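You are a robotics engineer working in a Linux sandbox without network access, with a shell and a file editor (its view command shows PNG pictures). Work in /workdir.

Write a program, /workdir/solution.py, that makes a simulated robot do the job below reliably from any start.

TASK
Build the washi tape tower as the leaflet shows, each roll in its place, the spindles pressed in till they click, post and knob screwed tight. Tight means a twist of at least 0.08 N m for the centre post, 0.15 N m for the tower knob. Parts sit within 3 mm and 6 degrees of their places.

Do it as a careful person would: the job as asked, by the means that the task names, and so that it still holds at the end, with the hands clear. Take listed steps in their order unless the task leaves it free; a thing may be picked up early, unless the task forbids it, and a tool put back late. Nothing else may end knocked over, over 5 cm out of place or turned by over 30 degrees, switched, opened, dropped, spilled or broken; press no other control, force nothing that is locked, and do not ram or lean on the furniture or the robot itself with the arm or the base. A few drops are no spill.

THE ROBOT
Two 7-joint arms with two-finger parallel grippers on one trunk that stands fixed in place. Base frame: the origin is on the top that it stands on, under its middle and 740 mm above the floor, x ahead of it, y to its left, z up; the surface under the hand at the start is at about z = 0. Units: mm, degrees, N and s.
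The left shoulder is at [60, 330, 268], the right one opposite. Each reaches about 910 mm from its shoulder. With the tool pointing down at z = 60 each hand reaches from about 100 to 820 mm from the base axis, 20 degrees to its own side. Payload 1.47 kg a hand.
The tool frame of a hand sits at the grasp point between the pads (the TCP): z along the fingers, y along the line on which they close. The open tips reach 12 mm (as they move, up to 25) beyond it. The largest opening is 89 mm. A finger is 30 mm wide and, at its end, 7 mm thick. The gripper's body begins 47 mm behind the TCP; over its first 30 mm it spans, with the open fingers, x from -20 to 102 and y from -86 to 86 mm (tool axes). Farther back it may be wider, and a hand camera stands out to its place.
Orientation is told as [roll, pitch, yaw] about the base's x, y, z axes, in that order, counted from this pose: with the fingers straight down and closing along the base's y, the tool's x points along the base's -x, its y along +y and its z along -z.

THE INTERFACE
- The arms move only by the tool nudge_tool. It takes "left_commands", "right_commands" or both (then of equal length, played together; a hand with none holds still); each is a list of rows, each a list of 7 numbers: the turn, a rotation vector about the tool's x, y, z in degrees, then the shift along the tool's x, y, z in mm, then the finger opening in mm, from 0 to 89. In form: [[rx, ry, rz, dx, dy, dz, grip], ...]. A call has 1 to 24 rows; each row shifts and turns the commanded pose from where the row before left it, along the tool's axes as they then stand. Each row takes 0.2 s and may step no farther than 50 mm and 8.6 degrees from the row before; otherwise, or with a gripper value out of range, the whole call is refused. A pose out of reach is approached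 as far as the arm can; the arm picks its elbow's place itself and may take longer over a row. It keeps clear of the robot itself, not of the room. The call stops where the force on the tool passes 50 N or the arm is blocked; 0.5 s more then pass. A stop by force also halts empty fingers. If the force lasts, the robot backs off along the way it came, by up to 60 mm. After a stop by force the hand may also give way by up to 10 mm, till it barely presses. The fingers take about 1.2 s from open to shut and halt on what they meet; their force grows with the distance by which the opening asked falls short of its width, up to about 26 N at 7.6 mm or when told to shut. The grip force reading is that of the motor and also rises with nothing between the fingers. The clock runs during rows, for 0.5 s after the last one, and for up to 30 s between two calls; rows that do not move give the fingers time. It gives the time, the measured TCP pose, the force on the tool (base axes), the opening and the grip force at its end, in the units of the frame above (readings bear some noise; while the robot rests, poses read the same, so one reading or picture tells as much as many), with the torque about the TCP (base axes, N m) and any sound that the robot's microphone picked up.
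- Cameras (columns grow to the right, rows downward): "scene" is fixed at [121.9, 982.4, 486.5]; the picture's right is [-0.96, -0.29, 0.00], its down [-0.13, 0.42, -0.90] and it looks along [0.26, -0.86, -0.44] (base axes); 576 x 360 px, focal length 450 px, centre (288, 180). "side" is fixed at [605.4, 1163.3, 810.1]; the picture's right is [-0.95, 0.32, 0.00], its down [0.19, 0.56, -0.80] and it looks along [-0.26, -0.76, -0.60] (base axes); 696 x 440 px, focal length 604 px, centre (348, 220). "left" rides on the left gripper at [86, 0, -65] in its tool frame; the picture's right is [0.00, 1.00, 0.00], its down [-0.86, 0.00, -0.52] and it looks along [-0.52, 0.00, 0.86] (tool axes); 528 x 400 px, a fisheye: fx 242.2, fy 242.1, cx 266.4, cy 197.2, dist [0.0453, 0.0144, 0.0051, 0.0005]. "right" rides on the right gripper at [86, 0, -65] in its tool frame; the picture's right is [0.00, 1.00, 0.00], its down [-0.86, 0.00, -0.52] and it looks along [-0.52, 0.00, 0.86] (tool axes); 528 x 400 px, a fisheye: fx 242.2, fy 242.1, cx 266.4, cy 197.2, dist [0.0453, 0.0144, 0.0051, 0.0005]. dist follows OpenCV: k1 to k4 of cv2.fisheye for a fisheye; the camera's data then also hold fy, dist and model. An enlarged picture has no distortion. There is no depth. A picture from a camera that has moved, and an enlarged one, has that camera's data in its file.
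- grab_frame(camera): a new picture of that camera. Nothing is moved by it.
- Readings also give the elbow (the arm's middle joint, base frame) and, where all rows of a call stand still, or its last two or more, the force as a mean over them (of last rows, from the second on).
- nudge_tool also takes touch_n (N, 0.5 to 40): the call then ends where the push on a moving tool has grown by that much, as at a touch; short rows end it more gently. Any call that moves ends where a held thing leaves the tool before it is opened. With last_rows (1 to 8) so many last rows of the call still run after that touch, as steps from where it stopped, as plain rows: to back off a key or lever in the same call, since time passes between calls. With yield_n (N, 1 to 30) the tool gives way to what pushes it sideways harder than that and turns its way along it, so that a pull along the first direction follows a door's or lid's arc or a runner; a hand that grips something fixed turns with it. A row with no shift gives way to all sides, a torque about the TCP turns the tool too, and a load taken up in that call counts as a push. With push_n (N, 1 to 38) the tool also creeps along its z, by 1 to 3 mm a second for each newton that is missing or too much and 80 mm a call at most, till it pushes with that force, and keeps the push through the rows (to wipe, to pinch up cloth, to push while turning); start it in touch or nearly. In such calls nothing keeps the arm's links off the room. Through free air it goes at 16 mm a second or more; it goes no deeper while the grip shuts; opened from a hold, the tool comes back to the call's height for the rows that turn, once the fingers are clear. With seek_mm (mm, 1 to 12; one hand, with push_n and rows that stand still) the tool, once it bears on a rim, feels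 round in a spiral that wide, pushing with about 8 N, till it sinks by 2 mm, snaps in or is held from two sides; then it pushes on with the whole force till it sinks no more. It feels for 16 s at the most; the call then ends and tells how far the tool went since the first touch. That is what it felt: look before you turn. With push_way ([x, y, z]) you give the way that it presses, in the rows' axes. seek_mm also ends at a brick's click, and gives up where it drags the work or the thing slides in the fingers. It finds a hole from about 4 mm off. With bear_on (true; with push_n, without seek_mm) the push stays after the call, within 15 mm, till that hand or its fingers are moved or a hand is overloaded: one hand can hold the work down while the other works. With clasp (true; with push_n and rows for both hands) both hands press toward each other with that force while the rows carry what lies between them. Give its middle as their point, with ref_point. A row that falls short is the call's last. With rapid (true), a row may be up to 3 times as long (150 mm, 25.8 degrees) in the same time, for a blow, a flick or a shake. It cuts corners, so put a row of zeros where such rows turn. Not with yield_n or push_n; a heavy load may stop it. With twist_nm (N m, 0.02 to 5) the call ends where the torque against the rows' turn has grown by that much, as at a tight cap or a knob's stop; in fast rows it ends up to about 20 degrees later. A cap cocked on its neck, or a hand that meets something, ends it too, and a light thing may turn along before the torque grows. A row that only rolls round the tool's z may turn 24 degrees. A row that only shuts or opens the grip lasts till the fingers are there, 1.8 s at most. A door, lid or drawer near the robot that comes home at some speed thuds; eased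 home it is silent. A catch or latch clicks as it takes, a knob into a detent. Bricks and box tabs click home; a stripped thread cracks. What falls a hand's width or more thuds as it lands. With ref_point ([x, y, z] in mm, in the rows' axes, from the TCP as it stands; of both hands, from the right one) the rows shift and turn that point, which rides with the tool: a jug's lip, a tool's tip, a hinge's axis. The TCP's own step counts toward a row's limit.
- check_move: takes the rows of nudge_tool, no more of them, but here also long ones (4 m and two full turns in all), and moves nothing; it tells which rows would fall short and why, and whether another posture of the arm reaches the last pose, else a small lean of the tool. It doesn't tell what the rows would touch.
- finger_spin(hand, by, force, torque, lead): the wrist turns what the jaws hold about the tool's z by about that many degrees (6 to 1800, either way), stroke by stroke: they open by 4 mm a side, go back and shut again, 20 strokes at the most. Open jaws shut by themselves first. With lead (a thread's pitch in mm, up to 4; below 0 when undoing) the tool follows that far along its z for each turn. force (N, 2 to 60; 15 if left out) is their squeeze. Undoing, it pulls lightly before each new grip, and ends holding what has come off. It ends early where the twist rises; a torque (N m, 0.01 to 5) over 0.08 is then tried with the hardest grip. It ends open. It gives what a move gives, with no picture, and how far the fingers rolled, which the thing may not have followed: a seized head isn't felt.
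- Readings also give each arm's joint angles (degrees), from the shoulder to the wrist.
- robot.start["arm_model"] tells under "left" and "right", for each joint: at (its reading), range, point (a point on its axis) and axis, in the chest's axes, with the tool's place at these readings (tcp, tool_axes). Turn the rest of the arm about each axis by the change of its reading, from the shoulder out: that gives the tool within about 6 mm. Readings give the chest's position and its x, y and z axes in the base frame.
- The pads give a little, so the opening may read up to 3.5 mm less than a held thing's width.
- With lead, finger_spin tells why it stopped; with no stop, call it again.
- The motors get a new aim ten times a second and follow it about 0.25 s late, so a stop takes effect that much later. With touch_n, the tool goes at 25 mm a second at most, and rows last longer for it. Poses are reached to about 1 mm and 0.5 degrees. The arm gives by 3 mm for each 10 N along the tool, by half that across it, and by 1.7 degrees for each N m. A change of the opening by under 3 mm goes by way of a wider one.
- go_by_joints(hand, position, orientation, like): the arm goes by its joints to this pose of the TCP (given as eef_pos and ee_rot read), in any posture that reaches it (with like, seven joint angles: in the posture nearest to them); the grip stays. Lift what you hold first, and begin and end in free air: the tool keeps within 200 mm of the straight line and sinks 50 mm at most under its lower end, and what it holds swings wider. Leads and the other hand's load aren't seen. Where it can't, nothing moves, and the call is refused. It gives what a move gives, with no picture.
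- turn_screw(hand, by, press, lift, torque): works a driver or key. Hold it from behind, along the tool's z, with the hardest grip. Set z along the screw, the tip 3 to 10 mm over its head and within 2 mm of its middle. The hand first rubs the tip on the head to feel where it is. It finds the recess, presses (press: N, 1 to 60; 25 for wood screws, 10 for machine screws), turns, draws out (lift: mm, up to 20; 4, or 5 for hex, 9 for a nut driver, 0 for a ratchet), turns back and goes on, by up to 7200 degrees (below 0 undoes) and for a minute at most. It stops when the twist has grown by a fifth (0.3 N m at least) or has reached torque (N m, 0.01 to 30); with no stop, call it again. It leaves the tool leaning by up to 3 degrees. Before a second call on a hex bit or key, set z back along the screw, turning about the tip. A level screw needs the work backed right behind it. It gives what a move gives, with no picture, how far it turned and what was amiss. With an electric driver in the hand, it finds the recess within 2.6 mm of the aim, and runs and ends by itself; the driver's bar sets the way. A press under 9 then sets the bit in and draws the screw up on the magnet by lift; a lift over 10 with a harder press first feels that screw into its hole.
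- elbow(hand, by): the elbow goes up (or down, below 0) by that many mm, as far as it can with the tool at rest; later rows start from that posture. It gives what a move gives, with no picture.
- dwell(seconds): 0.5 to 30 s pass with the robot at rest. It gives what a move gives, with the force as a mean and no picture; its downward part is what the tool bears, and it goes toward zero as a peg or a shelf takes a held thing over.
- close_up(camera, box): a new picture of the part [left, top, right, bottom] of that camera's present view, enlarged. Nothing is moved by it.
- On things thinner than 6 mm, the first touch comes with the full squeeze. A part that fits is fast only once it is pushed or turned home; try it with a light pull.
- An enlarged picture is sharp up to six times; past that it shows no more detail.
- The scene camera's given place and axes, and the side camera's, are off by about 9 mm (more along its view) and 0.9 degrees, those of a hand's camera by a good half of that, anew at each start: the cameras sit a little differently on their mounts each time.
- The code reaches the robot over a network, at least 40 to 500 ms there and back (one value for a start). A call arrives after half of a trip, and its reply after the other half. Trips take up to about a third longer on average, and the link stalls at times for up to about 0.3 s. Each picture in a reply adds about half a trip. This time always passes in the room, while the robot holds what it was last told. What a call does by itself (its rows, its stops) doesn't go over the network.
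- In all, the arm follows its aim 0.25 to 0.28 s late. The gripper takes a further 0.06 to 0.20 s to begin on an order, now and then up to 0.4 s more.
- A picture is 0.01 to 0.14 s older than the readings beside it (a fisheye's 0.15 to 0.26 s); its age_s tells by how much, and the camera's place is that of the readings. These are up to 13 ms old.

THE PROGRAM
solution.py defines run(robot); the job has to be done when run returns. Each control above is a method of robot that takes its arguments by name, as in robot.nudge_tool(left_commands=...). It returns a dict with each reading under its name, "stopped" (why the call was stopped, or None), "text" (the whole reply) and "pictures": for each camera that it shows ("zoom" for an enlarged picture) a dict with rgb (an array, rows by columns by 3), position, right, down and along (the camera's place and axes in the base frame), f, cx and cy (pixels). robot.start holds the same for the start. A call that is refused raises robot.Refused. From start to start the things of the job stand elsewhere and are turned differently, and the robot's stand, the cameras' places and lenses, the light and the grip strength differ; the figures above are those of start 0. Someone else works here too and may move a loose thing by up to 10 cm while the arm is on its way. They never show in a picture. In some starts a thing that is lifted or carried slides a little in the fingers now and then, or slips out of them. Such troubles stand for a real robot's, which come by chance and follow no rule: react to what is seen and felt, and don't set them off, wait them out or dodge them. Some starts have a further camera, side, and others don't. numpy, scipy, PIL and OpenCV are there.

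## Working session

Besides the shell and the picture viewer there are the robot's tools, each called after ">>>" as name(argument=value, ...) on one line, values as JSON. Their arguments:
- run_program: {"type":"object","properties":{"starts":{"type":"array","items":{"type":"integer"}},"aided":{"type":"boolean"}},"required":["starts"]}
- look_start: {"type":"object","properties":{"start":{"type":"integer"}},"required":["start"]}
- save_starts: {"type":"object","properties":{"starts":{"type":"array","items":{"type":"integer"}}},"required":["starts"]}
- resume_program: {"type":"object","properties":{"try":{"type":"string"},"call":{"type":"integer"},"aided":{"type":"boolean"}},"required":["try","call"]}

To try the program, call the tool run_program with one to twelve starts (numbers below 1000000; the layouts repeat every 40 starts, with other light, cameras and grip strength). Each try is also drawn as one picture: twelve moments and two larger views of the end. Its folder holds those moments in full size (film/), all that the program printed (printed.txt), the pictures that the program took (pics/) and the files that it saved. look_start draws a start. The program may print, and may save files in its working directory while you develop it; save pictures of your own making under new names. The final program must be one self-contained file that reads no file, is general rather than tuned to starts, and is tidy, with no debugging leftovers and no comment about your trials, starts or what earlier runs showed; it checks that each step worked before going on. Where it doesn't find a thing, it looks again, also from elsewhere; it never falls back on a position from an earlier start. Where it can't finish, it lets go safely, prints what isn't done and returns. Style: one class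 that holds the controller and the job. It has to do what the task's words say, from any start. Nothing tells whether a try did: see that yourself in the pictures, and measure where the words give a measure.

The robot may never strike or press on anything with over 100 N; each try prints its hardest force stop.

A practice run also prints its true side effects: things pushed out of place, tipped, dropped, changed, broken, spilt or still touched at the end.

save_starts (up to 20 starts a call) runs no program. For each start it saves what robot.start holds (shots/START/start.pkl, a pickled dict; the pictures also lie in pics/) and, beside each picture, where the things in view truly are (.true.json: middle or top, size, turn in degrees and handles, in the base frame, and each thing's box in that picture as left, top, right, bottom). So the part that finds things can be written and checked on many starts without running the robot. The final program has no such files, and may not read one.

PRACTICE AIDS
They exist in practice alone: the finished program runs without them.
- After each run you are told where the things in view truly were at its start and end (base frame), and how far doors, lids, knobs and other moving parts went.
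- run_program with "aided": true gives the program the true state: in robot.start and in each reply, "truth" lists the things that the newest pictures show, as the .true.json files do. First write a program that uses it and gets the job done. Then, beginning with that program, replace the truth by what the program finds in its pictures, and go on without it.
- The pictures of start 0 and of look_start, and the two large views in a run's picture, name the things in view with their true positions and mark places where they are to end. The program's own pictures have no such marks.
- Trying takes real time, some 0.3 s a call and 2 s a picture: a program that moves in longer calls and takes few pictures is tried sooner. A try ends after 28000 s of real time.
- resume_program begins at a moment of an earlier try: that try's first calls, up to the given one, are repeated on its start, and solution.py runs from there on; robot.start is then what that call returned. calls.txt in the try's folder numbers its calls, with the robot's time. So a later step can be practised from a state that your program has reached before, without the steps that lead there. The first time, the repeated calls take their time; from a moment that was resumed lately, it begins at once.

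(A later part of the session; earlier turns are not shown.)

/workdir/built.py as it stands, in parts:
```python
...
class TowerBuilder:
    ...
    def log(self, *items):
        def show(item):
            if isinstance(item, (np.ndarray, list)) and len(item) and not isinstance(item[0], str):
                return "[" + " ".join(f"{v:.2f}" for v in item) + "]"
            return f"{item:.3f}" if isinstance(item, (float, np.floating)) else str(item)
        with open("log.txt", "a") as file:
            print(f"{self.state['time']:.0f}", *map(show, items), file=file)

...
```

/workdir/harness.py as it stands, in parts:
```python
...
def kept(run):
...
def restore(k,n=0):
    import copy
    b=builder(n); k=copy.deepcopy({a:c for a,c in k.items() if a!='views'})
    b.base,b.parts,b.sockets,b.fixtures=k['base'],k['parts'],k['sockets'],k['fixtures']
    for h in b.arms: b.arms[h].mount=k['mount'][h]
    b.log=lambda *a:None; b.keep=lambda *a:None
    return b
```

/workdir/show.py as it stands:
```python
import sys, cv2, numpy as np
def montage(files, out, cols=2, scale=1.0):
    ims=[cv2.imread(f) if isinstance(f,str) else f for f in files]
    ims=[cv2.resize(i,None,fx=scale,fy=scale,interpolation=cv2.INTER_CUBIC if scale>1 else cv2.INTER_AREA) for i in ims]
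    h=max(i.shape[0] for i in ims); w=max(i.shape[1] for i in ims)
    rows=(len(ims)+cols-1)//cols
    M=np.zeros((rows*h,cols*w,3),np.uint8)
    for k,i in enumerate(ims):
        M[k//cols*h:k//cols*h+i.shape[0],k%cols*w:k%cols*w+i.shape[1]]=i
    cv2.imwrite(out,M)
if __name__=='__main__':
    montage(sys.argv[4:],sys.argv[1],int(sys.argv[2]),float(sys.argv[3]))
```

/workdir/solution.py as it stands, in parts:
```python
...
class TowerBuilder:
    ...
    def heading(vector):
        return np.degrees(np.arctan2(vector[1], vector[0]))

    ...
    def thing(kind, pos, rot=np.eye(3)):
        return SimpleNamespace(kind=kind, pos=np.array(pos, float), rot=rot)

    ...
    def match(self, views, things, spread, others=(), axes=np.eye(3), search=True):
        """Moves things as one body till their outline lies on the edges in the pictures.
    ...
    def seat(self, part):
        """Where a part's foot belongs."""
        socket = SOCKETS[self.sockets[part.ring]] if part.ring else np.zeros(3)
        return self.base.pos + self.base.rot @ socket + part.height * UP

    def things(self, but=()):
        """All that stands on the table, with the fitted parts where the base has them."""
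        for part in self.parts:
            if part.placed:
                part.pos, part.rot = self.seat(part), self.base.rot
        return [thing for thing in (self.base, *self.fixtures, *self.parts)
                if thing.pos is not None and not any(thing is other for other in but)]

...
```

>>> run_program(starts=[28,29,30,31,32,33,34,35,36,37,38,39])

```text
start 28: the program ran to its end; ended at 1354 s after 859 calls; force stops 0; side effects: none; picture: runs/036_start28/film.png
truly, at the start (base frame, mm): tape tower base middle [386.0, 115.0, 13.0], turned -90.0 degrees; three-armed plate middle [192.0, -177.0, 5.0], turned 42.0 degrees; maple washi roll middle [343.0, 268.0, 8.0], turned -170.0 degrees; striped washi roll middle [347.0, 371.0, 8.0], turned 61.0 degrees; daisy washi roll middle [147.0, 212.0, 8.0], turned 119.0 degrees; spotted washi roll middle [498.0, 358.0, 8.0], turned -32.0 degrees; fern washi roll middle [186.0, 334.0, 8.0], turned 116.0 degrees; striped washi roll middle [423.0, 234.0, 8.0], turned 163.0 degrees; starry washi roll middle [422.0, 468.0, 8.0], turned 122.0 degrees; spotted washi roll middle [501.0, 142.0, 8.0], turned -166.0 degrees; maple washi roll middle [264.0, 269.0, 15.0], turned -128.0 degrees; fern washi roll middle [386.0, -7.0, 8.0], turned -69.0 degrees; starry washi roll middle [266.0, 436.0, 8.0], turned 62.0 degrees; centre post middle [385.0, -91.0, 46.0], turned -113.0 degrees; tape spindle middle [312.0, -179.0, 41.0], turned 109.0 degrees; tape spindle middle [291.0, -19.0, 41.0], turned 114.0 degrees
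truly, at the end (base frame, mm): tape tower base middle [388.0, 111.0, 13.0], turned -110.0 degrees; three-armed plate middle [386.0, 119.0, 86.0], turned 11.0 degrees; maple washi roll middle [380.0, 154.0, 23.0], turned 139.0 degrees; striped washi roll middle [379.0, 156.0, 38.0], turned -12.0 degrees; daisy washi roll middle [380.0, 156.0, 53.0], turned -88.0 degrees; spotted washi roll middle [380.0, 155.0, 68.0], turned -24.0 degrees; fern washi roll middle [352.0, 81.0, 23.0], turned -28.0 degrees; striped washi roll middle [352.0, 81.0, 38.0], turned -36.0 degrees; starry washi roll middle [352.0, 81.0, 53.0], turned -38.0 degrees; spotted washi roll middle [353.0, 80.0, 68.0], turned 62.0 degrees; maple washi roll middle [431.0, 95.0, 30.0], turned -130.0 degrees; fern washi roll middle [430.0, 95.0, 53.0], turned -27.0 degrees; starry washi roll middle [430.0, 95.0, 68.0], turned 3.0 degrees; centre post middle [388.0, 111.0, 57.0], turned -99.0 degrees; tape spindle middle [431.0, 95.0, 48.0], turned 149.0 degrees; tape spindle middle [352.0, 81.0, 48.0], turned 38.0 degrees
The tower is built.

start 29: the program ran to its end; ended at 1936 s after 1071 calls; force stops 0; side effects: none; picture: runs/036_start29/film.png
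truly, at the start (base frame, mm): tape tower base middle [386.0, 315.0, 13.0], turned -90.0 degrees; three-armed plate middle [147.0, 114.0, 5.0], turned 110.0 degrees; maple washi roll middle [179.0, 339.0, 8.0], turned -66.0 degrees; striped washi roll middle [99.0, 579.0, 8.0], turned 92.0 degrees; daisy washi roll middle [426.0, 447.0, 8.0], turned 176.0 degrees; spotted washi roll middle [273.0, 434.0, 8.0], turned -159.0 degrees; fern washi roll middle [267.0, 598.0, 8.0], turned -166.0 degrees; striped washi roll middle [405.0, 528.0, 8.0], turned 128.0 degrees; starry washi roll middle [430.0, 614.0, 8.0], turned 32.0 degrees; spotted washi roll middle [75.0, 472.0, 8.0], turned 45.0 degrees; maple washi roll middle [512.0, 572.0, 15.0], turned 15.0 degrees; fern washi roll middle [214.0, 260.0, 8.0], turned -2.0 degrees; starry washi roll middle [257.0, 337.0, 8.0], turned 115.0 degrees; centre post middle [472.0, 125.0, 46.0], turned -82.0 degrees; tape spindle middle [320.0, -22.0, 41.0], turned 79.0 degrees; tape spindle middle [307.0, 130.0, 41.0], turned -30.0 degrees
truly, at the end (base frame, mm): tape tower base middle [383.0, 303.0, 13.0], turned -99.0 degrees; three-armed plate middle [378.0, 297.0, 86.0], turned 141.0 degrees; maple washi roll middle [366.0, 346.0, 23.0], turned 56.0 degrees; striped washi roll middle [368.0, 345.0, 38.0], turned -43.0 degrees; daisy washi roll middle [368.0, 345.0, 53.0], turned 107.0 degrees; spotted washi roll middle [368.0, 345.0, 68.0], turned 107.0 degrees; fern washi roll middle [354.0, 266.0, 23.0], turned 6.0 degrees; striped washi roll middle [355.0, 268.0, 38.0], turned 106.0 degrees; starry washi roll middle [356.0, 268.0, 53.0], turned 35.0 degrees; spotted washi roll middle [355.0, 267.0, 68.0],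 turned -173.0 degrees; maple washi roll middle [430.0, 296.0, 30.0], turned -24.0 degrees; fern washi roll middle [430.0, 295.0, 53.0], turned 29.0 degrees; starry washi roll middle [430.0, 295.0, 68.0], turned 59.0 degrees; centre post middle [383.0, 303.0, 57.0], turned -60.0 degrees; tape spindle middle [428.0, 296.0, 48.0], turned 117.0 degrees; tape spindle middle [354.0, 268.0, 48.0], turned -121.0 degrees
The tower is built.

start 30: the program ran to its end; ended at 1497 s after 953 calls; force stops 0; side effects: none; picture: runs/036_start30/film.png
truly, at the start (base frame, mm): tape tower base middle [362.0, -12.0, 13.0], turned -116.0 degrees; three-armed plate middle [236.0, -307.0, 5.0], turned -91.0 degrees; maple washi roll middle [44.0, 162.0, 8.0], turned 97.0 degrees; striped washi roll middle [114.0, 156.0, 8.0], turned 22.0 degrees; daisy washi roll middle [195.0, 52.0, 8.0], turned 155.0 degrees; spotted washi roll middle [308.0, 166.0, 8.0], turned -139.0 degrees; fern washi roll middle [500.0, 178.0, 8.0], turned 6.0 degrees; striped washi roll middle [421.0, 193.0, 8.0], turned -66.0 degrees; starry washi roll middle [455.0, 293.0, 8.0], turned -12.0 degrees; spotted washi roll middle [169.0, -107.0, 8.0], turned -85.0 degrees; maple washi roll middle [266.0, 264.0, 15.0], turned 138.0 degrees; fern washi roll middle [204.0, 155.0, 8.0], turned 148.0 degrees; starry washi roll middle [114.0, 235.0, 8.0], turned 44.0 degrees; centre post middle [418.0, -214.0, 46.0], turned -92.0 degrees; tape spindle middle [223.0, -197.0, 41.0], turned -134.0 degrees; tape spindle middle [321.0, -417.0, 41.0], turned -175.0 degrees
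truly, at the end (base frame, mm): tape tower base middle [361.0, -13.0, 13.0], turned -156.0 degrees; three-armed plate middle [365.0, -20.0, 86.0], turned -157.0 degrees; maple washi roll middle [390.0, 25.0, 23.0], turned -172.0 degrees; striped washi roll middle [389.0, 25.0, 38.0], turned 149.0 degrees; daisy washi roll middle [389.0, 23.0, 53.0], turned 88.0 degrees; spotted washi roll middle [388.0, 23.0, 68.0], turned 128.0 degrees; fern washi roll middle [315.0, -9.0, 23.0], turned -161.0 degrees; striped washi roll middle [315.0, -9.0, 38.0], turned -70.0 degrees; starry washi roll middle [315.0, -9.0, 53.0], turned -17.0 degrees; spotted washi roll middle [314.0, -8.0, 68.0], turned -152.0 degrees; maple washi roll middle [379.0, -54.0, 30.0], turned 88.0 degrees; fern washi roll middle [379.0, -54.0, 53.0], turned 129.0 degrees; starry washi roll middle [378.0, -54.0, 68.0], turned 35.0 degrees; centre post middle [361.0, -13.0, 57.0], turned -108.0 degrees; tape spindle middle [380.0, -55.0, 48.0], turned 121.0 degrees; tape spindle middle [389.0, 24.0, 48.0], turned -102.0 degrees
The tower is built.

start 31: the program ran to its end; ended at 2060 s after 1156 calls; force stops 0; side effects: none; picture: runs/036_start31/film.png
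truly, at the start (base frame, mm): tape tower base middle [183.0, 8.0, 13.0], turned 166.0 degrees; three-armed plate middle [342.0, -404.0, 5.0], turned -143.0 degrees; maple washi roll middle [361.0, 336.0, 8.0], turned 91.0 degrees; striped washi roll middle [390.0, -20.0, 8.0], turned 144.0 degrees; daisy washi roll middle [200.0, 143.0, 8.0], turned 78.0 degrees; spotted washi roll middle [451.0, 302.0, 8.0], turned 0.0 degrees; fern washi roll middle [354.0, 150.0, 8.0], turned -179.0 degrees; striped washi roll middle [425.0, 170.0, 8.0], turned 169.0 degrees; starry washi roll middle [177.0, 215.0, 8.0], turned 139.0 degrees; spotted washi roll middle [311.0, 230.0, 8.0], turned 21.0 degrees; maple washi roll middle [231.0, 332.0, 15.0], turned 114.0 degrees; fern washi roll middle [378.0, 54.0, 8.0], turned -101.0 degrees; starry washi roll middle [281.0, 144.0, 8.0], turned -77.0 degrees; centre post middle [441.0, -210.0, 46.0], turned -90.0 degrees; tape spindle middle [211.0, -225.0, 41.0], turned 147.0 degrees; tape spindle middle [309.0, -139.0, 41.0], turned -65.0 degrees
truly, at the end (base frame, mm): tape tower base middle [179.0, 13.0, 13.0], turned 150.0 degrees; three-armed plate middle [188.0, 12.0, 86.0], turned -91.0 degrees; maple washi roll middle [224.0, 12.0, 23.0], turned 90.0 degrees; striped washi roll middle [225.0, 12.0, 38.0], turned -168.0 degrees; daisy washi roll middle [225.0, 12.0, 53.0], turned 133.0 degrees; spotted washi roll middle [224.0, 13.0, 68.0], turned 5.0 degrees; fern washi roll middle [157.0, 52.0, 23.0], turned -45.0 degrees; striped washi roll middle [156.0, 52.0, 38.0], turned 149.0 degrees; starry washi roll middle [157.0, 52.0, 53.0], turned 108.0 degrees; spotted washi roll middle [157.0, 51.0, 68.0], turned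 -16.0 degrees; maple washi roll middle [155.0, -28.0, 30.0], turned 23.0 degrees; fern washi roll middle [157.0, -27.0, 53.0], turned -154.0 degrees; starry washi roll middle [156.0, -27.0, 68.0], turned -143.0 degrees; centre post middle [179.0, 13.0, 57.0], turned -117.0 degrees; tape spindle middle [156.0, 53.0, 48.0], turned 67.0 degrees; tape spindle middle [156.0, -27.0, 48.0], turned -117.0 degrees
knob: a spindle has popped out
knob: a spindle has popped out
knob: a spindle has popped out
The tower is built.

start 32: the program ran to its end; ended at 1501 s after 986 calls; force stops 0; side effects: none; picture: runs/036_start32/film.png
truly, at the start (base frame, mm): tape tower base middle [417.0, -39.0, 13.0], turned 77.0 degrees; three-armed plate middle [280.0, -213.0, 5.0], turned -89.0 degrees; maple washi roll middle [139.0, -9.0, 8.0], turned -141.0 degrees; striped washi roll middle [445.0, 179.0, 8.0], turned 18.0 degrees; daisy washi roll middle [245.0, 170.0, 8.0], turned 58.0 degrees; spotted washi roll middle [475.0, 100.0, 8.0], turned -131.0 degrees; fern washi roll middle [312.0, 323.0, 8.0], turned 43.0 degrees; striped washi roll middle [467.0, 263.0, 8.0], turned -62.0 degrees; starry washi roll middle [38.0, 113.0, 8.0], turned 133.0 degrees; spotted washi roll middle [283.0, -24.0, 8.0], turned 174.0 degrees; maple washi roll middle [325.0, 141.0, 15.0], turned 158.0 degrees; fern washi roll middle [246.0, 54.0, 8.0], turned -147.0 degrees; starry washi roll middle [445.0, 330.0, 8.0], turned 94.0 degrees; centre post middle [387.0, -203.0, 46.0], turned -80.0 degrees; tape spindle middle [140.0, -196.0, 41.0], turned -25.0 degrees; tape spindle middle [171.0, -111.0, 41.0], turned 3.0 degrees
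truly, at the end (base frame, mm): tape tower base middle [416.0, -39.0, 13.0], turned 67.0 degrees; three-armed plate middle [417.0, -48.0, 86.0], turned -173.0 degrees; maple washi roll middle [421.0, -86.0, 23.0], turned -175.0 degrees; striped washi roll middle [423.0, -85.0, 38.0], turned -43.0 degrees; daisy washi roll middle [422.0, -86.0, 53.0], turned 31.0 degrees; spotted washi roll middle [422.0, -84.0, 68.0], turned -66.0 degrees; fern washi roll middle [454.0, -12.0, 23.0], turned 82.0 degrees; striped washi roll middle [454.0, -11.0, 38.0], turned 12.0 degrees; starry washi roll middle [453.0, -11.0, 53.0], turned 175.0 degrees; spotted washi roll middle [454.0, -11.0, 68.0], turned -115.0 degrees; maple washi roll middle [375.0, -22.0, 30.0], turned 156.0 degrees; fern washi roll middle [375.0, -22.0, 53.0], turned -118.0 degrees; starry washi roll middle [375.0, -21.0, 68.0], turned 56.0 degrees; centre post middle [416.0, -39.0, 57.0], turned -74.0 degrees; tape spindle middle [453.0, -12.0, 48.0], turned -48.0 degrees; tape spindle middle [374.0, -21.0, 48.0], turned 102.0 degrees
The tower is built.

start 33: the program ran to its end; ended at 1348 s after 865 calls; force stops 0; side effects: none; picture: runs/036_start33/film.png
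truly, at the start (base frame, mm): tape tower base middle [428.0, 126.0, 13.0], turned -99.0 degrees; three-armed plate middle [231.0, -133.0, 5.0], turned 26.0 degrees; maple washi roll middle [131.0, 416.0, 8.0], turned 12.0 degrees; striped washi roll middle [120.0, 75.0, 8.0], turned -151.0 degrees; daisy washi roll middle [372.0, 436.0, 8.0], turned 139.0 degrees; spotted washi roll middle [263.0, 247.0, 8.0], turned -44.0 degrees; fern washi roll middle [427.0, 311.0, 8.0], turned 172.0 degrees; striped washi roll middle [293.0, 168.0, 8.0], turned 127.0 degrees; starry washi roll middle [270.0, 421.0, 8.0], turned 60.0 degrees; spotted washi roll middle [130.0, 157.0, 8.0], turned -131.0 degrees; maple washi roll middle [347.0, 316.0, 15.0], turned -18.0 degrees; fern washi roll middle [225.0, 36.0, 8.0], turned -180.0 degrees; starry washi roll middle [567.0, 431.0, 8.0], turned -52.0 degrees; centre post middle [412.0, -16.0, 46.0], turned -114.0 degrees; tape spindle middle [461.0, -165.0, 41.0], turned -52.0 degrees; tape spindle middle [355.0, -121.0, 41.0], turned -120.0 degrees
truly, at the end (base frame, mm): tape tower base middle [428.0, 122.0, 13.0], turned -104.0 degrees; three-armed plate middle [425.0, 131.0, 86.0], turned 16.0 degrees; maple washi roll middle [415.0, 168.0, 23.0], turned 66.0 degrees; striped washi roll middle [416.0, 166.0, 38.0], turned -106.0 degrees; daisy washi roll middle [416.0, 165.0, 53.0], turned 45.0 degrees; spotted washi roll middle [415.0, 166.0, 68.0], turned -96.0 degrees; fern washi roll middle [394.0, 89.0, 23.0], turned 40.0 degrees; striped washi roll middle [395.0, 89.0, 38.0], turned 74.0 degrees; starry washi roll middle [397.0, 89.0, 53.0], turned 68.0 degrees; spotted washi roll middle [397.0, 90.0, 68.0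], turned -33.0 degrees; maple washi roll middle [473.0, 110.0, 30.0], turned -29.0 degrees; fern washi roll middle [473.0, 111.0, 53.0], turned -142.0 degrees; starry washi roll middle [473.0, 111.0, 68.0], turned -93.0 degrees; centre post middle [428.0, 122.0, 57.0], turned -91.0 degrees; tape spindle middle [396.0, 89.0, 48.0], turned -133.0 degrees; tape spindle middle [472.0, 111.0, 48.0], turned -64.0 degrees
The tower is built.

start 34: the program ran to its end; ended at 1390 s after 910 calls; force stops 0; side effects: none; picture: runs/036_start34/film.png
truly, at the start (base frame, mm): tape tower base middle [384.0, -44.0, 13.0], turned 161.0 degrees; three-armed plate middle [180.0, -180.0, 5.0], turned -77.0 degrees; maple washi roll middle [134.0, 18.0, 8.0], turned -6.0 degrees; striped washi roll middle [339.0, 134.0, 8.0], turned 32.0 degrees; daisy washi roll middle [304.0, 297.0, 8.0], turned -57.0 degrees; spotted washi roll middle [255.0, 214.0, 8.0], turned -8.0 degrees; fern washi roll middle [421.0, 103.0, 8.0], turned -48.0 degrees; striped washi roll middle [74.0, 89.0, 8.0], turned -127.0 degrees; starry washi roll middle [251.0, 109.0, 8.0], turned -92.0 degrees; spotted washi roll middle [125.0, -58.0, 8.0], turned 84.0 degrees; maple washi roll middle [69.0, 203.0, 15.0], turned 104.0 degrees; fern washi roll middle [397.0, 283.0, 8.0], turned -79.0 degrees; starry washi roll middle [201.0, -55.0, 8.0], turned -179.0 degrees; centre post middle [435.0, -230.0, 46.0], turned -57.0 degrees; tape spindle middle [342.0, -267.0, 41.0], turned 141.0 degrees; tape spindle middle [445.0, -310.0, 41.0], turned 81.0 degrees
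truly, at the end (base frame, mm): tape tower base middle [395.0, -46.0, 13.0], turned 152.0 degrees; three-armed plate middle [404.0, -46.0, 86.0], turned -88.0 degrees; maple washi roll middle [439.0, -45.0, 23.0], turned -42.0 degrees; striped washi roll middle [440.0, -45.0, 38.0], turned 147.0 degrees; daisy washi roll middle [441.0, -45.0, 53.0], turned -46.0 degrees; spotted washi roll middle [442.0, -45.0, 68.0], turned 24.0 degrees; fern washi roll middle [372.0, -7.0, 23.0], turned -45.0 degrees; striped washi roll middle [372.0, -6.0, 38.0], turned -28.0 degrees; starry washi roll middle [372.0, -8.0, 53.0], turned -100.0 degrees; spotted washi roll middle [372.0, -8.0, 68.0], turned 95.0 degrees; maple washi roll middle [373.0, -88.0, 30.0], turned 73.0 degrees; fern washi roll middle [373.0, -87.0, 53.0], turned 167.0 degrees; starry washi roll middle [374.0, -87.0, 68.0], turned 92.0 degrees; centre post middle [395.0, -46.0, 57.0], turned -50.0 degrees; tape spindle middle [441.0, -45.0, 48.0], turned -155.0 degrees; tape spindle middle [371.0, -7.0, 48.0], turned -160.0 degrees
orange roll: it is not in the fingers
The tower is built.

start 35: the program ran to its end; ended at 1639 s after 1007 calls; force stops 0; side effects: none; picture: runs/036_start35/film.png
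truly, at the start (base frame, mm): tape tower base middle [337.0, 14.0, 13.0], turned -148.0 degrees; three-armed plate middle [255.0, -288.0, 5.0], turned -133.0 degrees; maple washi roll middle [418.0, 169.0, 8.0], turned 148.0 degrees; striped washi roll middle [133.0, -28.0, 8.0], turned -168.0 degrees; daisy washi roll middle [426.0, 374.0, 8.0], turned 14.0 degrees; spotted washi roll middle [486.0, 74.0, 8.0], turned -117.0 degrees; fern washi roll middle [309.0, 250.0, 8.0], turned 98.0 degrees; striped washi roll middle [506.0, 320.0, 8.0], turned -156.0 degrees; starry washi roll middle [427.0, 244.0, 8.0], turned 174.0 degrees; spotted washi roll middle [177.0, 366.0, 8.0], turned 84.0 degrees; maple washi roll middle [222.0, 161.0, 15.0], turned -107.0 degrees; fern washi roll middle [313.0, 376.0, 8.0], turned 9.0 degrees; starry washi roll middle [185.0, 64.0, 8.0], turned -155.0 degrees; centre post middle [469.0, -137.0, 46.0], turned -92.0 degrees; tape spindle middle [184.0, -139.0, 41.0], turned -40.0 degrees; tape spindle middle [133.0, -88.0, 41.0], turned 171.0 degrees
truly, at the end (base frame, mm): tape tower base middle [334.0, 1.0, 13.0], turned -172.0 degrees; three-armed plate middle [341.0, 6.0, 86.0], turned -52.0 degrees; maple washi roll middle [371.0, 30.0, 23.0], turned -103.0 degrees; striped washi roll middle [371.0, 30.0, 38.0], turned 124.0 degrees; daisy washi roll middle [371.0, 29.0, 53.0], turned -135.0 degrees; spotted washi roll middle [372.0, 30.0, 68.0], turned 152.0 degrees; fern washi roll middle [293.0, 18.0, 23.0], turned 77.0 degrees; striped washi roll middle [293.0, 19.0, 38.0], turned 168.0 degrees; starry washi roll middle [294.0, 18.0, 53.0], turned 167.0 degrees; spotted washi roll middle [293.0, 18.0, 68.0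], turned 30.0 degrees; maple washi roll middle [342.0, -45.0, 30.0], turned -144.0 degrees; fern washi roll middle [341.0, -44.0, 53.0], turned -94.0 degrees; starry washi roll middle [342.0, -44.0, 68.0], turned -165.0 degrees; centre post middle [334.0, 1.0, 57.0], turned -97.0 degrees; tape spindle middle [341.0, -44.0, 48.0], turned 152.0 degrees; tape spindle middle [292.0, 19.0, 48.0], turned -103.0 degrees
knob: a spindle has popped out
The tower is built.

start 36: the program ran to its end; ended at 1287 s after 879 calls; force stops 0; side effects: none; picture: runs/036_start36/film.png
truly, at the start (base frame, mm): tape tower base middle [394.0, -5.0, 13.0], turned -85.0 degrees; three-armed plate middle [152.0, -187.0, 5.0], turned -155.0 degrees; maple washi roll middle [389.0, 170.0, 8.0], turned -178.0 degrees; striped washi roll middle [273.0, 78.0, 8.0], turned -176.0 degrees; daisy washi roll middle [240.0, -12.0, 8.0], turned -18.0 degrees; spotted washi roll middle [207.0, 313.0, 8.0], turned -13.0 degrees; fern washi roll middle [409.0, 257.0, 8.0], turned 169.0 degrees; striped washi roll middle [277.0, 350.0, 8.0], turned -89.0 degrees; starry washi roll middle [551.0, 323.0, 8.0], turned 150.0 degrees; spotted washi roll middle [168.0, 246.0, 8.0], turned 18.0 degrees; maple washi roll middle [415.0, 336.0, 15.0], turned 10.0 degrees; fern washi roll middle [144.0, -56.0, 8.0], turned -106.0 degrees; starry washi roll middle [318.0, 212.0, 8.0], turned -147.0 degrees; centre post middle [446.0, -152.0, 46.0], turned -100.0 degrees; tape spindle middle [471.0, 155.0, 41.0], turned 173.0 degrees; tape spindle middle [343.0, 109.0, 41.0], turned 157.0 degrees
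truly, at the end (base frame, mm): tape tower base middle [393.0, -3.0, 13.0], turned -90.0 degrees; three-armed plate middle [388.0, -11.0, 86.0], turned 150.0 degrees; maple washi roll middle [370.0, 37.0, 23.0], turned 162.0 degrees; striped washi roll middle [370.0, 37.0, 38.0], turned -162.0 degrees; daisy washi roll middle [371.0, 37.0, 53.0], turned 120.0 degrees; spotted washi roll middle [371.0, 37.0, 68.0], turned -67.0 degrees; fern washi roll middle [370.0, -42.0, 23.0], turned 60.0 degrees; striped washi roll middle [370.0, -42.0, 38.0], turned 144.0 degrees; starry washi roll middle [371.0, -42.0, 53.0], turned 15.0 degrees; spotted washi roll middle [371.0, -42.0, 68.0], turned -35.0 degrees; maple washi roll middle [438.0, -3.0, 30.0], turned -38.0 degrees; fern washi roll middle [438.0, -2.0, 53.0], turned -24.0 degrees; starry washi roll middle [439.0, -4.0, 68.0], turned -138.0 degrees; centre post middle [393.0, -3.0, 57.0], turned -89.0 degrees; tape spindle middle [370.0, -43.0, 48.0], turned 76.0 degrees; tape spindle middle [439.0, -3.0, 48.0], turned -169.0 degrees
yellow roll: the left arm was stopped: stopped in row 9 (left hand): the held thing left the tool; the commanded pose is now the measured one
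The tower is built.

start 37: the program ran to its end; ended at 1447 s after 950 calls; force stops 0; side effects: none; picture: runs/036_start37/film.png
truly, at the start (base frame, mm): tape tower base middle [386.0, -10.0, 13.0], turned -87.0 degrees; three-armed plate middle [210.0, -123.0, 5.0], turned 22.0 degrees; maple washi roll middle [367.0, 348.0, 8.0], turned -64.0 degrees; striped washi roll middle [241.0, 136.0, 8.0], turned 85.0 degrees; daisy washi roll middle [40.0, 207.0, 8.0], turned 47.0 degrees; spotted washi roll middle [561.0, 358.0, 8.0], turned -137.0 degrees; fern washi roll middle [494.0, 234.0, 8.0], turned 77.0 degrees; striped washi roll middle [239.0, 223.0, 8.0], turned 2.0 degrees; starry washi roll middle [334.0, 277.0, 8.0], turned -8.0 degrees; spotted washi roll middle [399.0, 276.0, 8.0], turned -96.0 degrees; maple washi roll middle [373.0, 167.0, 15.0], turned -170.0 degrees; fern washi roll middle [474.0, 164.0, 8.0], turned -156.0 degrees; starry washi roll middle [165.0, 285.0, 8.0], turned -52.0 degrees; centre post middle [378.0, -161.0, 46.0], turned -117.0 degrees; tape spindle middle [506.0, 11.0, 41.0], turned 148.0 degrees; tape spindle middle [465.0, -187.0, 41.0], turned -159.0 degrees
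truly, at the end (base frame, mm): tape tower base middle [383.0, -23.0, 13.0], turned -106.0 degrees; three-armed plate middle [380.0, -14.0, 86.0], turned 14.0 degrees; maple washi roll middle [371.0, 22.0, 23.0], turned 158.0 degrees; striped washi roll middle [372.0, 21.0, 38.0], turned 72.0 degrees; daisy washi roll middle [372.0, 23.0, 53.0], turned -140.0 degrees; spotted washi roll middle [372.0, 21.0, 68.0], turned 161.0 degrees; fern washi roll middle [349.0, -55.0, 23.0], turned -90.0 degrees; striped washi roll middle [349.0, -56.0, 38.0], turned -87.0 degrees; starry washi roll middle [349.0, -55.0, 53.0], turned -132.0 degrees; spotted washi roll middle [349.0, -55.0, 68.0], turned 138.0 degrees; maple washi roll middle [427.0, -36.0, 30.0], turned -157.0 degrees; fern washi roll middle [427.0, -36.0, 53.0], turned -136.0 degrees; starry washi roll middle [428.0, -36.0, 68.0], turned -45.0 degrees; centre post middle [383.0, -23.0, 57.0], turned -116.0 degrees; tape spindle middle [350.0, -55.0, 48.0], turned 72.0 degrees; tape spindle middle [371.0, 22.0, 48.0], turned -164.0 degrees
The tower is built.

start 38: the program ran to its end; ended at 2079 s after 1061 calls; force stops 0; side effects: none; picture: runs/036_start38/film.png
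truly, at the start (base frame, mm): tape tower base middle [328.0, -40.0, 13.0], turned -93.0 degrees; three-armed plate middle [219.0, -213.0, 5.0], turned 16.0 degrees; maple washi roll middle [49.0, 140.0, 8.0], turned 106.0 degrees; striped washi roll middle [141.0, 266.0, 8.0], turned 15.0 degrees; daisy washi roll middle [376.0, 307.0, 8.0], turned -100.0 degrees; spotted washi roll middle [307.0, 225.0, 8.0], turned -145.0 degrees; fern washi roll middle [131.0, 124.0, 8.0], turned -17.0 degrees; striped washi roll middle [135.0, -94.0, 8.0], turned 27.0 degrees; starry washi roll middle [253.0, 145.0, 8.0], turned 60.0 degrees; spotted washi roll middle [375.0, 145.0, 8.0], turned -7.0 degrees; maple washi roll middle [87.0, 44.0, 15.0], turned 157.0 degrees; fern washi roll middle [386.0, 80.0, 8.0], turned -174.0 degrees; starry washi roll middle [226.0, 229.0, 8.0], turned 137.0 degrees; centre post middle [367.0, -213.0, 46.0], turned -61.0 degrees; tape spindle middle [288.0, 71.0, 41.0], turned -180.0 degrees; tape spindle middle [506.0, -321.0, 41.0], turned 20.0 degrees
truly, at the end (base frame, mm): tape tower base middle [324.0, -52.0, 13.0], turned -126.0 degrees; three-armed plate middle [326.0, -44.0, 86.0], turned -6.0 degrees; maple washi roll middle [330.0, -6.0, 23.0], turned -153.0 degrees; striped washi roll middle [329.0, -5.0, 38.0], turned 121.0 degrees; daisy washi roll middle [329.0, -6.0, 53.0], turned 168.0 degrees; spotted washi roll middle [328.0, -6.0, 68.0], turned 143.0 degrees; fern washi roll middle [282.0, -71.0, 23.0], turned -111.0 degrees; striped washi roll middle [283.0, -71.0, 38.0], turned -35.0 degrees; starry washi roll middle [283.0, -71.0, 53.0], turned -51.0 degrees; spotted washi roll middle [282.0, -70.0, 68.0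], turned -133.0 degrees; maple washi roll middle [360.0, -80.0, 30.0], turned 93.0 degrees; fern washi roll middle [360.0, -79.0, 53.0], turned -70.0 degrees; starry washi roll middle [360.0, -79.0, 68.0], turned 110.0 degrees; centre post middle [324.0, -52.0, 57.0], turned -85.0 degrees; tape spindle middle [282.0, -71.0, 48.0], turned 71.0 degrees; tape spindle middle [329.0, -6.0, 48.0], turned 103.0 degrees
cream roll: it is not in the fingers
knob: a spindle has popped out
The tower is built.

start 39: the program ran to its end; ended at 2549 s after 1534 calls; force stops 0; side effects: none; picture: runs/036_start39/film.png
truly, at the start (base frame, mm): tape tower base middle [384.0, 46.0, 13.0], turned -93.0 degrees; three-armed plate middle [366.0, -117.0, 5.0], turned 77.0 degrees; maple washi roll middle [269.0, 193.0, 8.0], turned -60.0 degrees; striped washi roll middle [88.0, -10.0, 8.0], turned -139.0 degrees; daisy washi roll middle [250.0, 80.0, 8.0], turned 121.0 degrees; spotted washi roll middle [417.0, 199.0, 8.0], turned -64.0 degrees; fern washi roll middle [486.0, 209.0, 8.0], turned -11.0 degrees; striped washi roll middle [236.0, -16.0, 8.0], turned -91.0 degrees; starry washi roll middle [279.0, 334.0, 8.0], turned 96.0 degrees; spotted washi roll middle [398.0, 320.0, 8.0], turned 38.0 degrees; maple washi roll middle [182.0, 367.0, 15.0], turned -39.0 degrees; fern washi roll middle [366.0, 435.0, 8.0], turned -8.0 degrees; starry washi roll middle [527.0, 328.0, 8.0], turned -97.0 degrees; centre post middle [479.0, -101.0, 46.0], turned -89.0 degrees; tape spindle middle [344.0, -238.0, 41.0], turned -110.0 degrees; tape spindle middle [440.0, -281.0, 41.0], turned 93.0 degrees
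truly, at the end (base frame, mm): tape tower base middle [384.0, 46.0, 13.0], turned -176.0 degrees; three-armed plate middle [376.0, 49.0, 86.0], turned 65.0 degrees; maple washi roll middle [422.0, 73.0, 23.0], turned 8.0 degrees; striped washi roll middle [423.0, 72.0, 38.0], turned -100.0 degrees; daisy washi roll middle [421.0, 71.0, 53.0], turned 31.0 degrees; spotted washi roll middle [421.0, 71.0, 68.0], turned 139.0 degrees; fern washi roll middle [342.0, 66.0, 23.0], turned -69.0 degrees; striped washi roll middle [343.0, 67.0, 38.0], turned -68.0 degrees; starry washi roll middle [344.0, 65.0, 53.0], turned -111.0 degrees; spotted washi roll middle [344.0, 66.0, 68.0], turned -151.0 degrees; maple washi roll middle [388.0, 0.0, 30.0], turned -146.0 degrees; fern washi roll middle [389.0, 1.0, 53.0], turned -116.0 degrees; starry washi roll middle [388.0, 2.0, 68.0], turned -108.0 degrees; centre post middle [384.0, 46.0, 57.0], turned -161.0 degrees; tape spindle middle [422.0, 72.0, 48.0], turned 173.0 degrees; tape spindle middle [343.0, 66.0, 48.0], turned 45.0 degrees
spindle in the brown ring: the left arm was stopped: stopped in row 16 (left hand): the held thing left the tool; the commanded pose is now the measured one
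knob: a spindle has popped out
knob: a spindle has popped out
knob: a spindle has popped out
knob: a spindle has popped out
The tower is built.
```

```bash
cd /workdir; ls runs/036_start39 runs/036_start39/film; ls runs/036_start39/pics | tail -5; tail -30 runs/036_start39/calls.txt | cut -c1-200; cat runs/036_start39/printed.txt | tail -3
```

```text
runs/036_start39:
calls.txt
film
film.png
pics
printed.txt
solution.py

runs/036_start39/film:
00_0s.png
01_70s.png
02_124s.png
03_245s.png
04_481s.png
05_659s.png
06_900s.png
07_1107s.png
08_1510s.png
09_2064s.png
10_2290s.png
11_2549s.png
945_zoom.png
955_zoom.json
955_zoom.png
974_zoom.json
974_zoom.png
1505 2489.0 s nudge_tool
1506 2491.0 s nudge_tool
1507 2492.8 s nudge_tool
1508 2494.2 s nudge_tool
1509 2495.7 s nudge_tool
1510 2501.3 s nudge_tool
1511 2506.8 s nudge_tool
1512 2507.8 s nudge_tool
1513 2509.4 s nudge_tool
1514 2510.8 s nudge_tool
1515 2512.3 s nudge_tool
1516 2514.3 s nudge_tool
1517 2515.7 s nudge_tool
1518 2517.2 s nudge_tool
1519 2518.8 s nudge_tool
1520 2527.1 s nudge_tool
1521 2528.1 s nudge_tool
1522 2529.6 s nudge_tool
1523 2531.0 s nudge_tool
1524 2532.6 s nudge_tool
1525 2534.3 s nudge_tool
1526 2535.7 s nudge_tool
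1527 2537.3 s nudge_tool
1528 2538.6 s nudge_tool
1529 2540.2 s nudge_tool
1530 2541.6 s nudge_tool
1531 2542.7 s nudge_tool
1532 2543.0 s close_up
1533 2545.5 s nudge_tool
1534 2548.7 s go_by_joints
knob: a spindle has popped out
knob: a spindle has popped out
The tower is built.
```

```bash
cd /workdir && cat > t37.py <<'E'
import glob,cv2,os,sys
from show import montage
ims=[]
for d in sorted(glob.glob(f'runs/{sys.argv[1]}_start*')):
    f=max(glob.glob(d+'/pics/*_zoom.png'),key=lambda p:int(os.path.basename(p).split('_')[0]))
    im=cv2.resize(cv2.imread(f),(480,480),interpolation=cv2.INTER_AREA)
    cv2.putText(im,d[9:]+' '+os.path.basename(f)[:4],(5,22),0,0.7,(0,0,255),2); ims.append(im)
montage(ims,'v/t37.png',4)
E
python3 t37.py 036
```

```text
(no output)
```

View /workdir/v/t37.png

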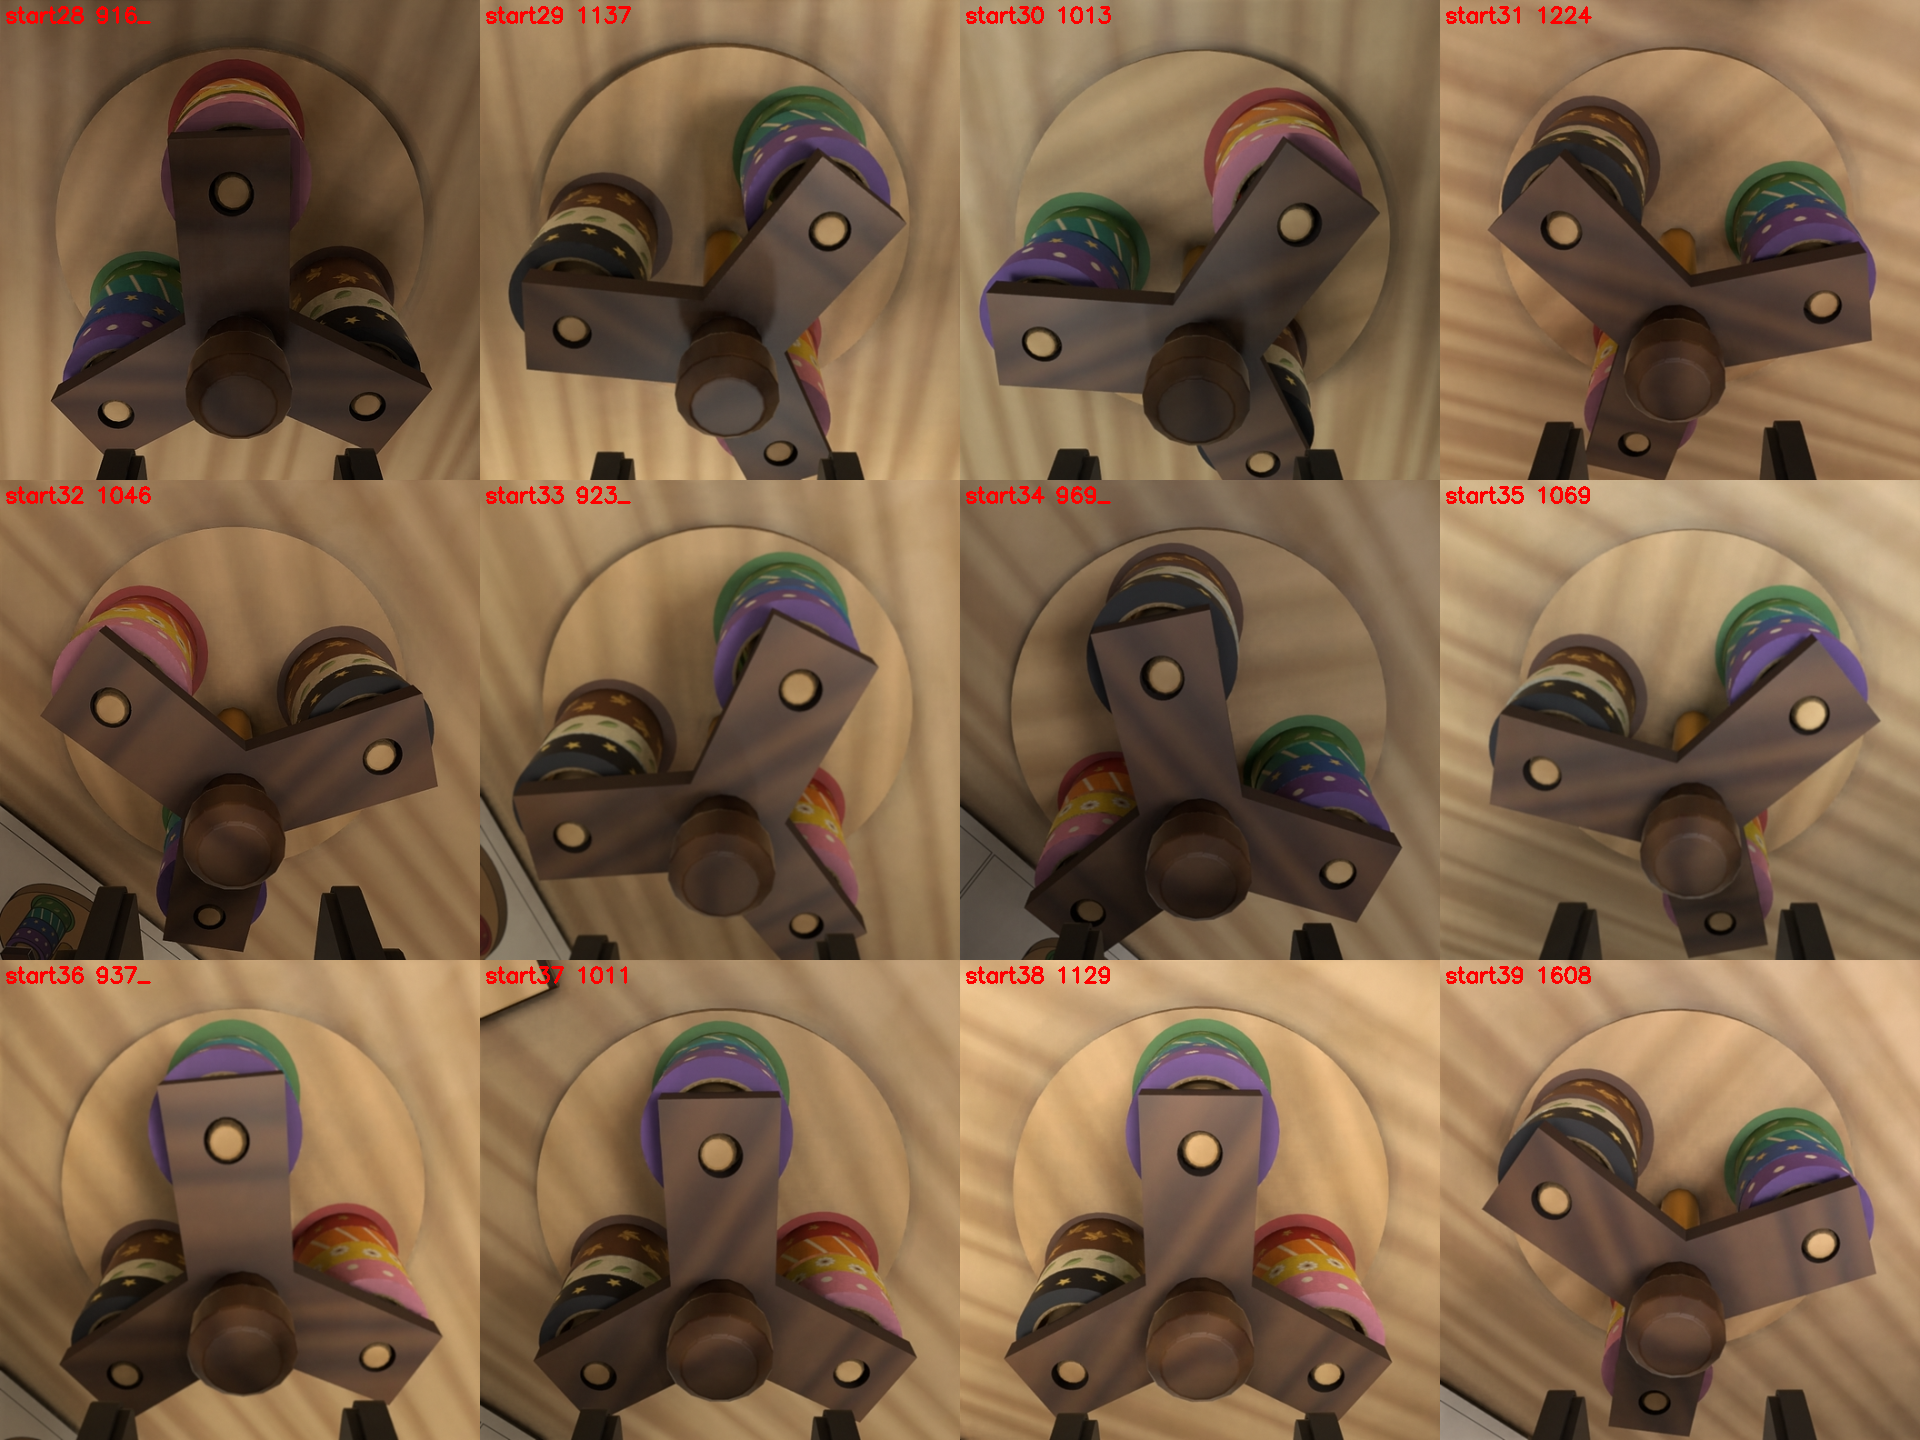

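View /workdir/runs/036_start39/film.png

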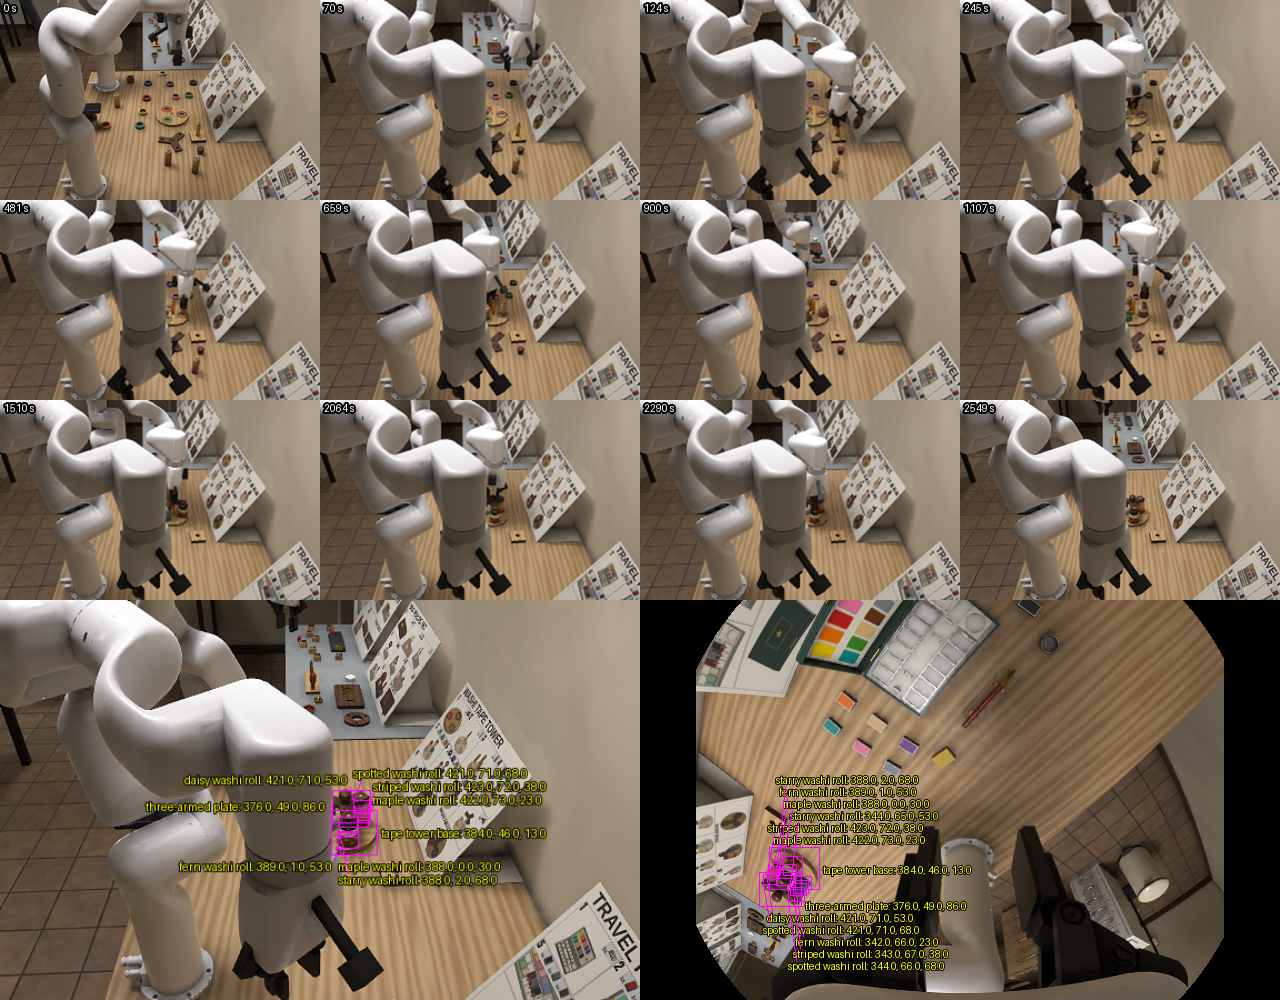

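```bash
cd /workdir && cp solution.py solution_036.py && cat > t38.py <<'E'
from harness import *
import os,sys
for run in sys.argv[1:]:
  print('==',run,[l.split()[0] for l in open(f'runs/{run}/log.txt') if 'HEARD' in l and 'pop' in l][-4:])
  for k in kept(run):
    if k['tag']!='inspect' or k['things'][0].kind not in('knob','plate'): continue
    b=restore(k); v=k['views'][0]; plate=b.parts[-2]
    seen=b.thing('plate',b.seat(plate),b.base.rot)
    q=b.match([v],[seen],[1,1,1,0.01,0.01,1.5],b.things(but=[plate]))
    print(int(k['time']),k['things'][0].kind,f'q {q:.2f}',(b.base.rot.T@(seen.pos-b.seat(plate))).round(1),'plate-base %.2f'%b.heading((b.base.rot.T@seen.rot)[:,0]),'base %.1f'%b.heading(b.base.rot[:,0]))
E
(python3 t38.py 035_start53 035_start41 035_start2 > a.txt & python3 t38.py 034_start10 034_start11 034_start13 034_start15 035_start47 > b.txt; wait); cat a.txt b.txt
```

```text
== 035_start53 ['1389', '1545']
1146 plate q 0.78 [ 1.  -0.3  0.5] plate-base -0.07 base -2.0
1198 knob q 0.75 [ 0.2  0.2 -0. ] plate-base -0.23 base -2.0
1404 knob q 0.72 [ 1.  -0.2  0.1] plate-base -0.51 base -17.7
1406 knob q 0.73 [ 1.  -0.2  0.3] plate-base -0.44 base -17.7
1411 knob q 0.73 [ 0.8 -0.2  0. ] plate-base -0.53 base -17.7
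1494 knob q 0.76 [ 0.2  0.2 -0.1] plate-base -0.01 base -17.6
1548 knob q 0.72 [ 1.  -0.1 -0.2] plate-base -0.29 base -17.7
1550 knob q 0.73 [ 0.9 -0.1  0.2] plate-base -0.28 base -17.7
1555 knob q 0.74 [ 0.7 -0.1 -0. ] plate-base -0.35 base -17.7
1661 knob q 0.77 [-0.   0.5 -0.1] plate-base -0.37 base -17.6
1716 knob q 0.73 [0.7 0.1 0. ] plate-base -0.58 base -17.6
== 035_start41 ['1808', '2167', '2188', '2215']
1810 plate q 0.72 [-0.   1.   0.1] plate-base -0.04 base -38.1
1900 plate q 0.76 [-0.1  0.1  0.2] plate-base -0.05 base -38.2
1961 knob q 0.72 [0.  0.5 0.3] plate-base 0.01 base -38.2
2219 knob q 0.76 [-0.1  0.9  0.1] plate-base -0.75 base -73.1
2222 knob q 0.77 [-0.1  0.9  0.2] plate-base -0.75 base -73.0
2234 knob q 0.75 [-0.3  0.7  0.3] plate-base -0.76 base -73.0
2348 knob q 0.73 [-0.2  0.9 -0. ] plate-base -0.01 base -70.5
2413 knob q 0.73 [-0.4  0.6  0.3] plate-base -0.08 base -76.1
== 035_start2 ['1236']
1252 plate q 0.70 [-0.4 -0.5  0.3] plate-base 0.31 base 5.6
1361 plate q 0.72 [0.6 0.  0.2] plate-base 0.16 base 5.6
1414 knob q 0.70 [ 0.4  0.9 -0. ] plate-base 0.15 base 6.1
1640 knob q 0.73 [-0.1  0.6 -0.2] plate-base -0.01 base -13.8
== 034_start10 ['1218']
1235 plate q 0.71 [ 0.7  0.3 -0. ] plate-base 0.10 base -0.6
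1305 plate q 0.72 [-0.1  0.   0.2] plate-base -0.04 base -0.6
1357 knob q 0.64 [-0.1 -0.3  0.2] plate-base 0.02 base -1.4
1590 knob q 0.73 [0.  0.3 0.1] plate-base 0.09 base -12.6
== 034_start11 ['1007']
1014 plate q 0.74 [ 0.8 -0.3  0.2] plate-base 0.08 base 11.1
1094 plate q 0.75 [ 0.6 -0.2  0.1] plate-base 0.05 base 11.1
1156 knob q 0.75 [0.1 0.  0.1] plate-base 0.08 base 11.1
1366 knob q 0.72 [ 1.  -0.2  0.2] plate-base -0.03 base -10.3
== 034_start13 ['639', '703', '941']
1253 plate q 0.72 [1.4 0.5 0.8] plate-base -0.24 base 1.6
1310 knob q 0.75 [ 0.4 -0.8  0.5] plate-base 0.05 base 2.7
1529 knob q 0.71 [ 0.3 -0.2  0.1] plate-base -0.08 base -9.2
== 034_start15 ['1102']
1117 plate q 0.76 [1.2 0.2 0.5] plate-base 0.18 base -7.6
1171 plate q 0.72 [ 0.9 -0.4 -0.2] plate-base 0.08 base -8.1
1233 knob q 0.73 [ 0.5 -0.2 -0.1] plate-base 0.03 base -7.8
1442 knob q 0.74 [ 0.8 -0.4 -0.1] plate-base -0.23 base -13.6
== 035_start47 ['838', '1043', '1104', '1166']
1290 plate q 0.70 [1.  0.3 0.4] plate-base -0.04 base -13.3
1346 knob q 0.74 [0.6 0.2 0.1] plate-base -0.01 base -13.3
1566 knob q 0.72 [-0.   0.7  0.5] plate-base -0.02 base -31.7
```

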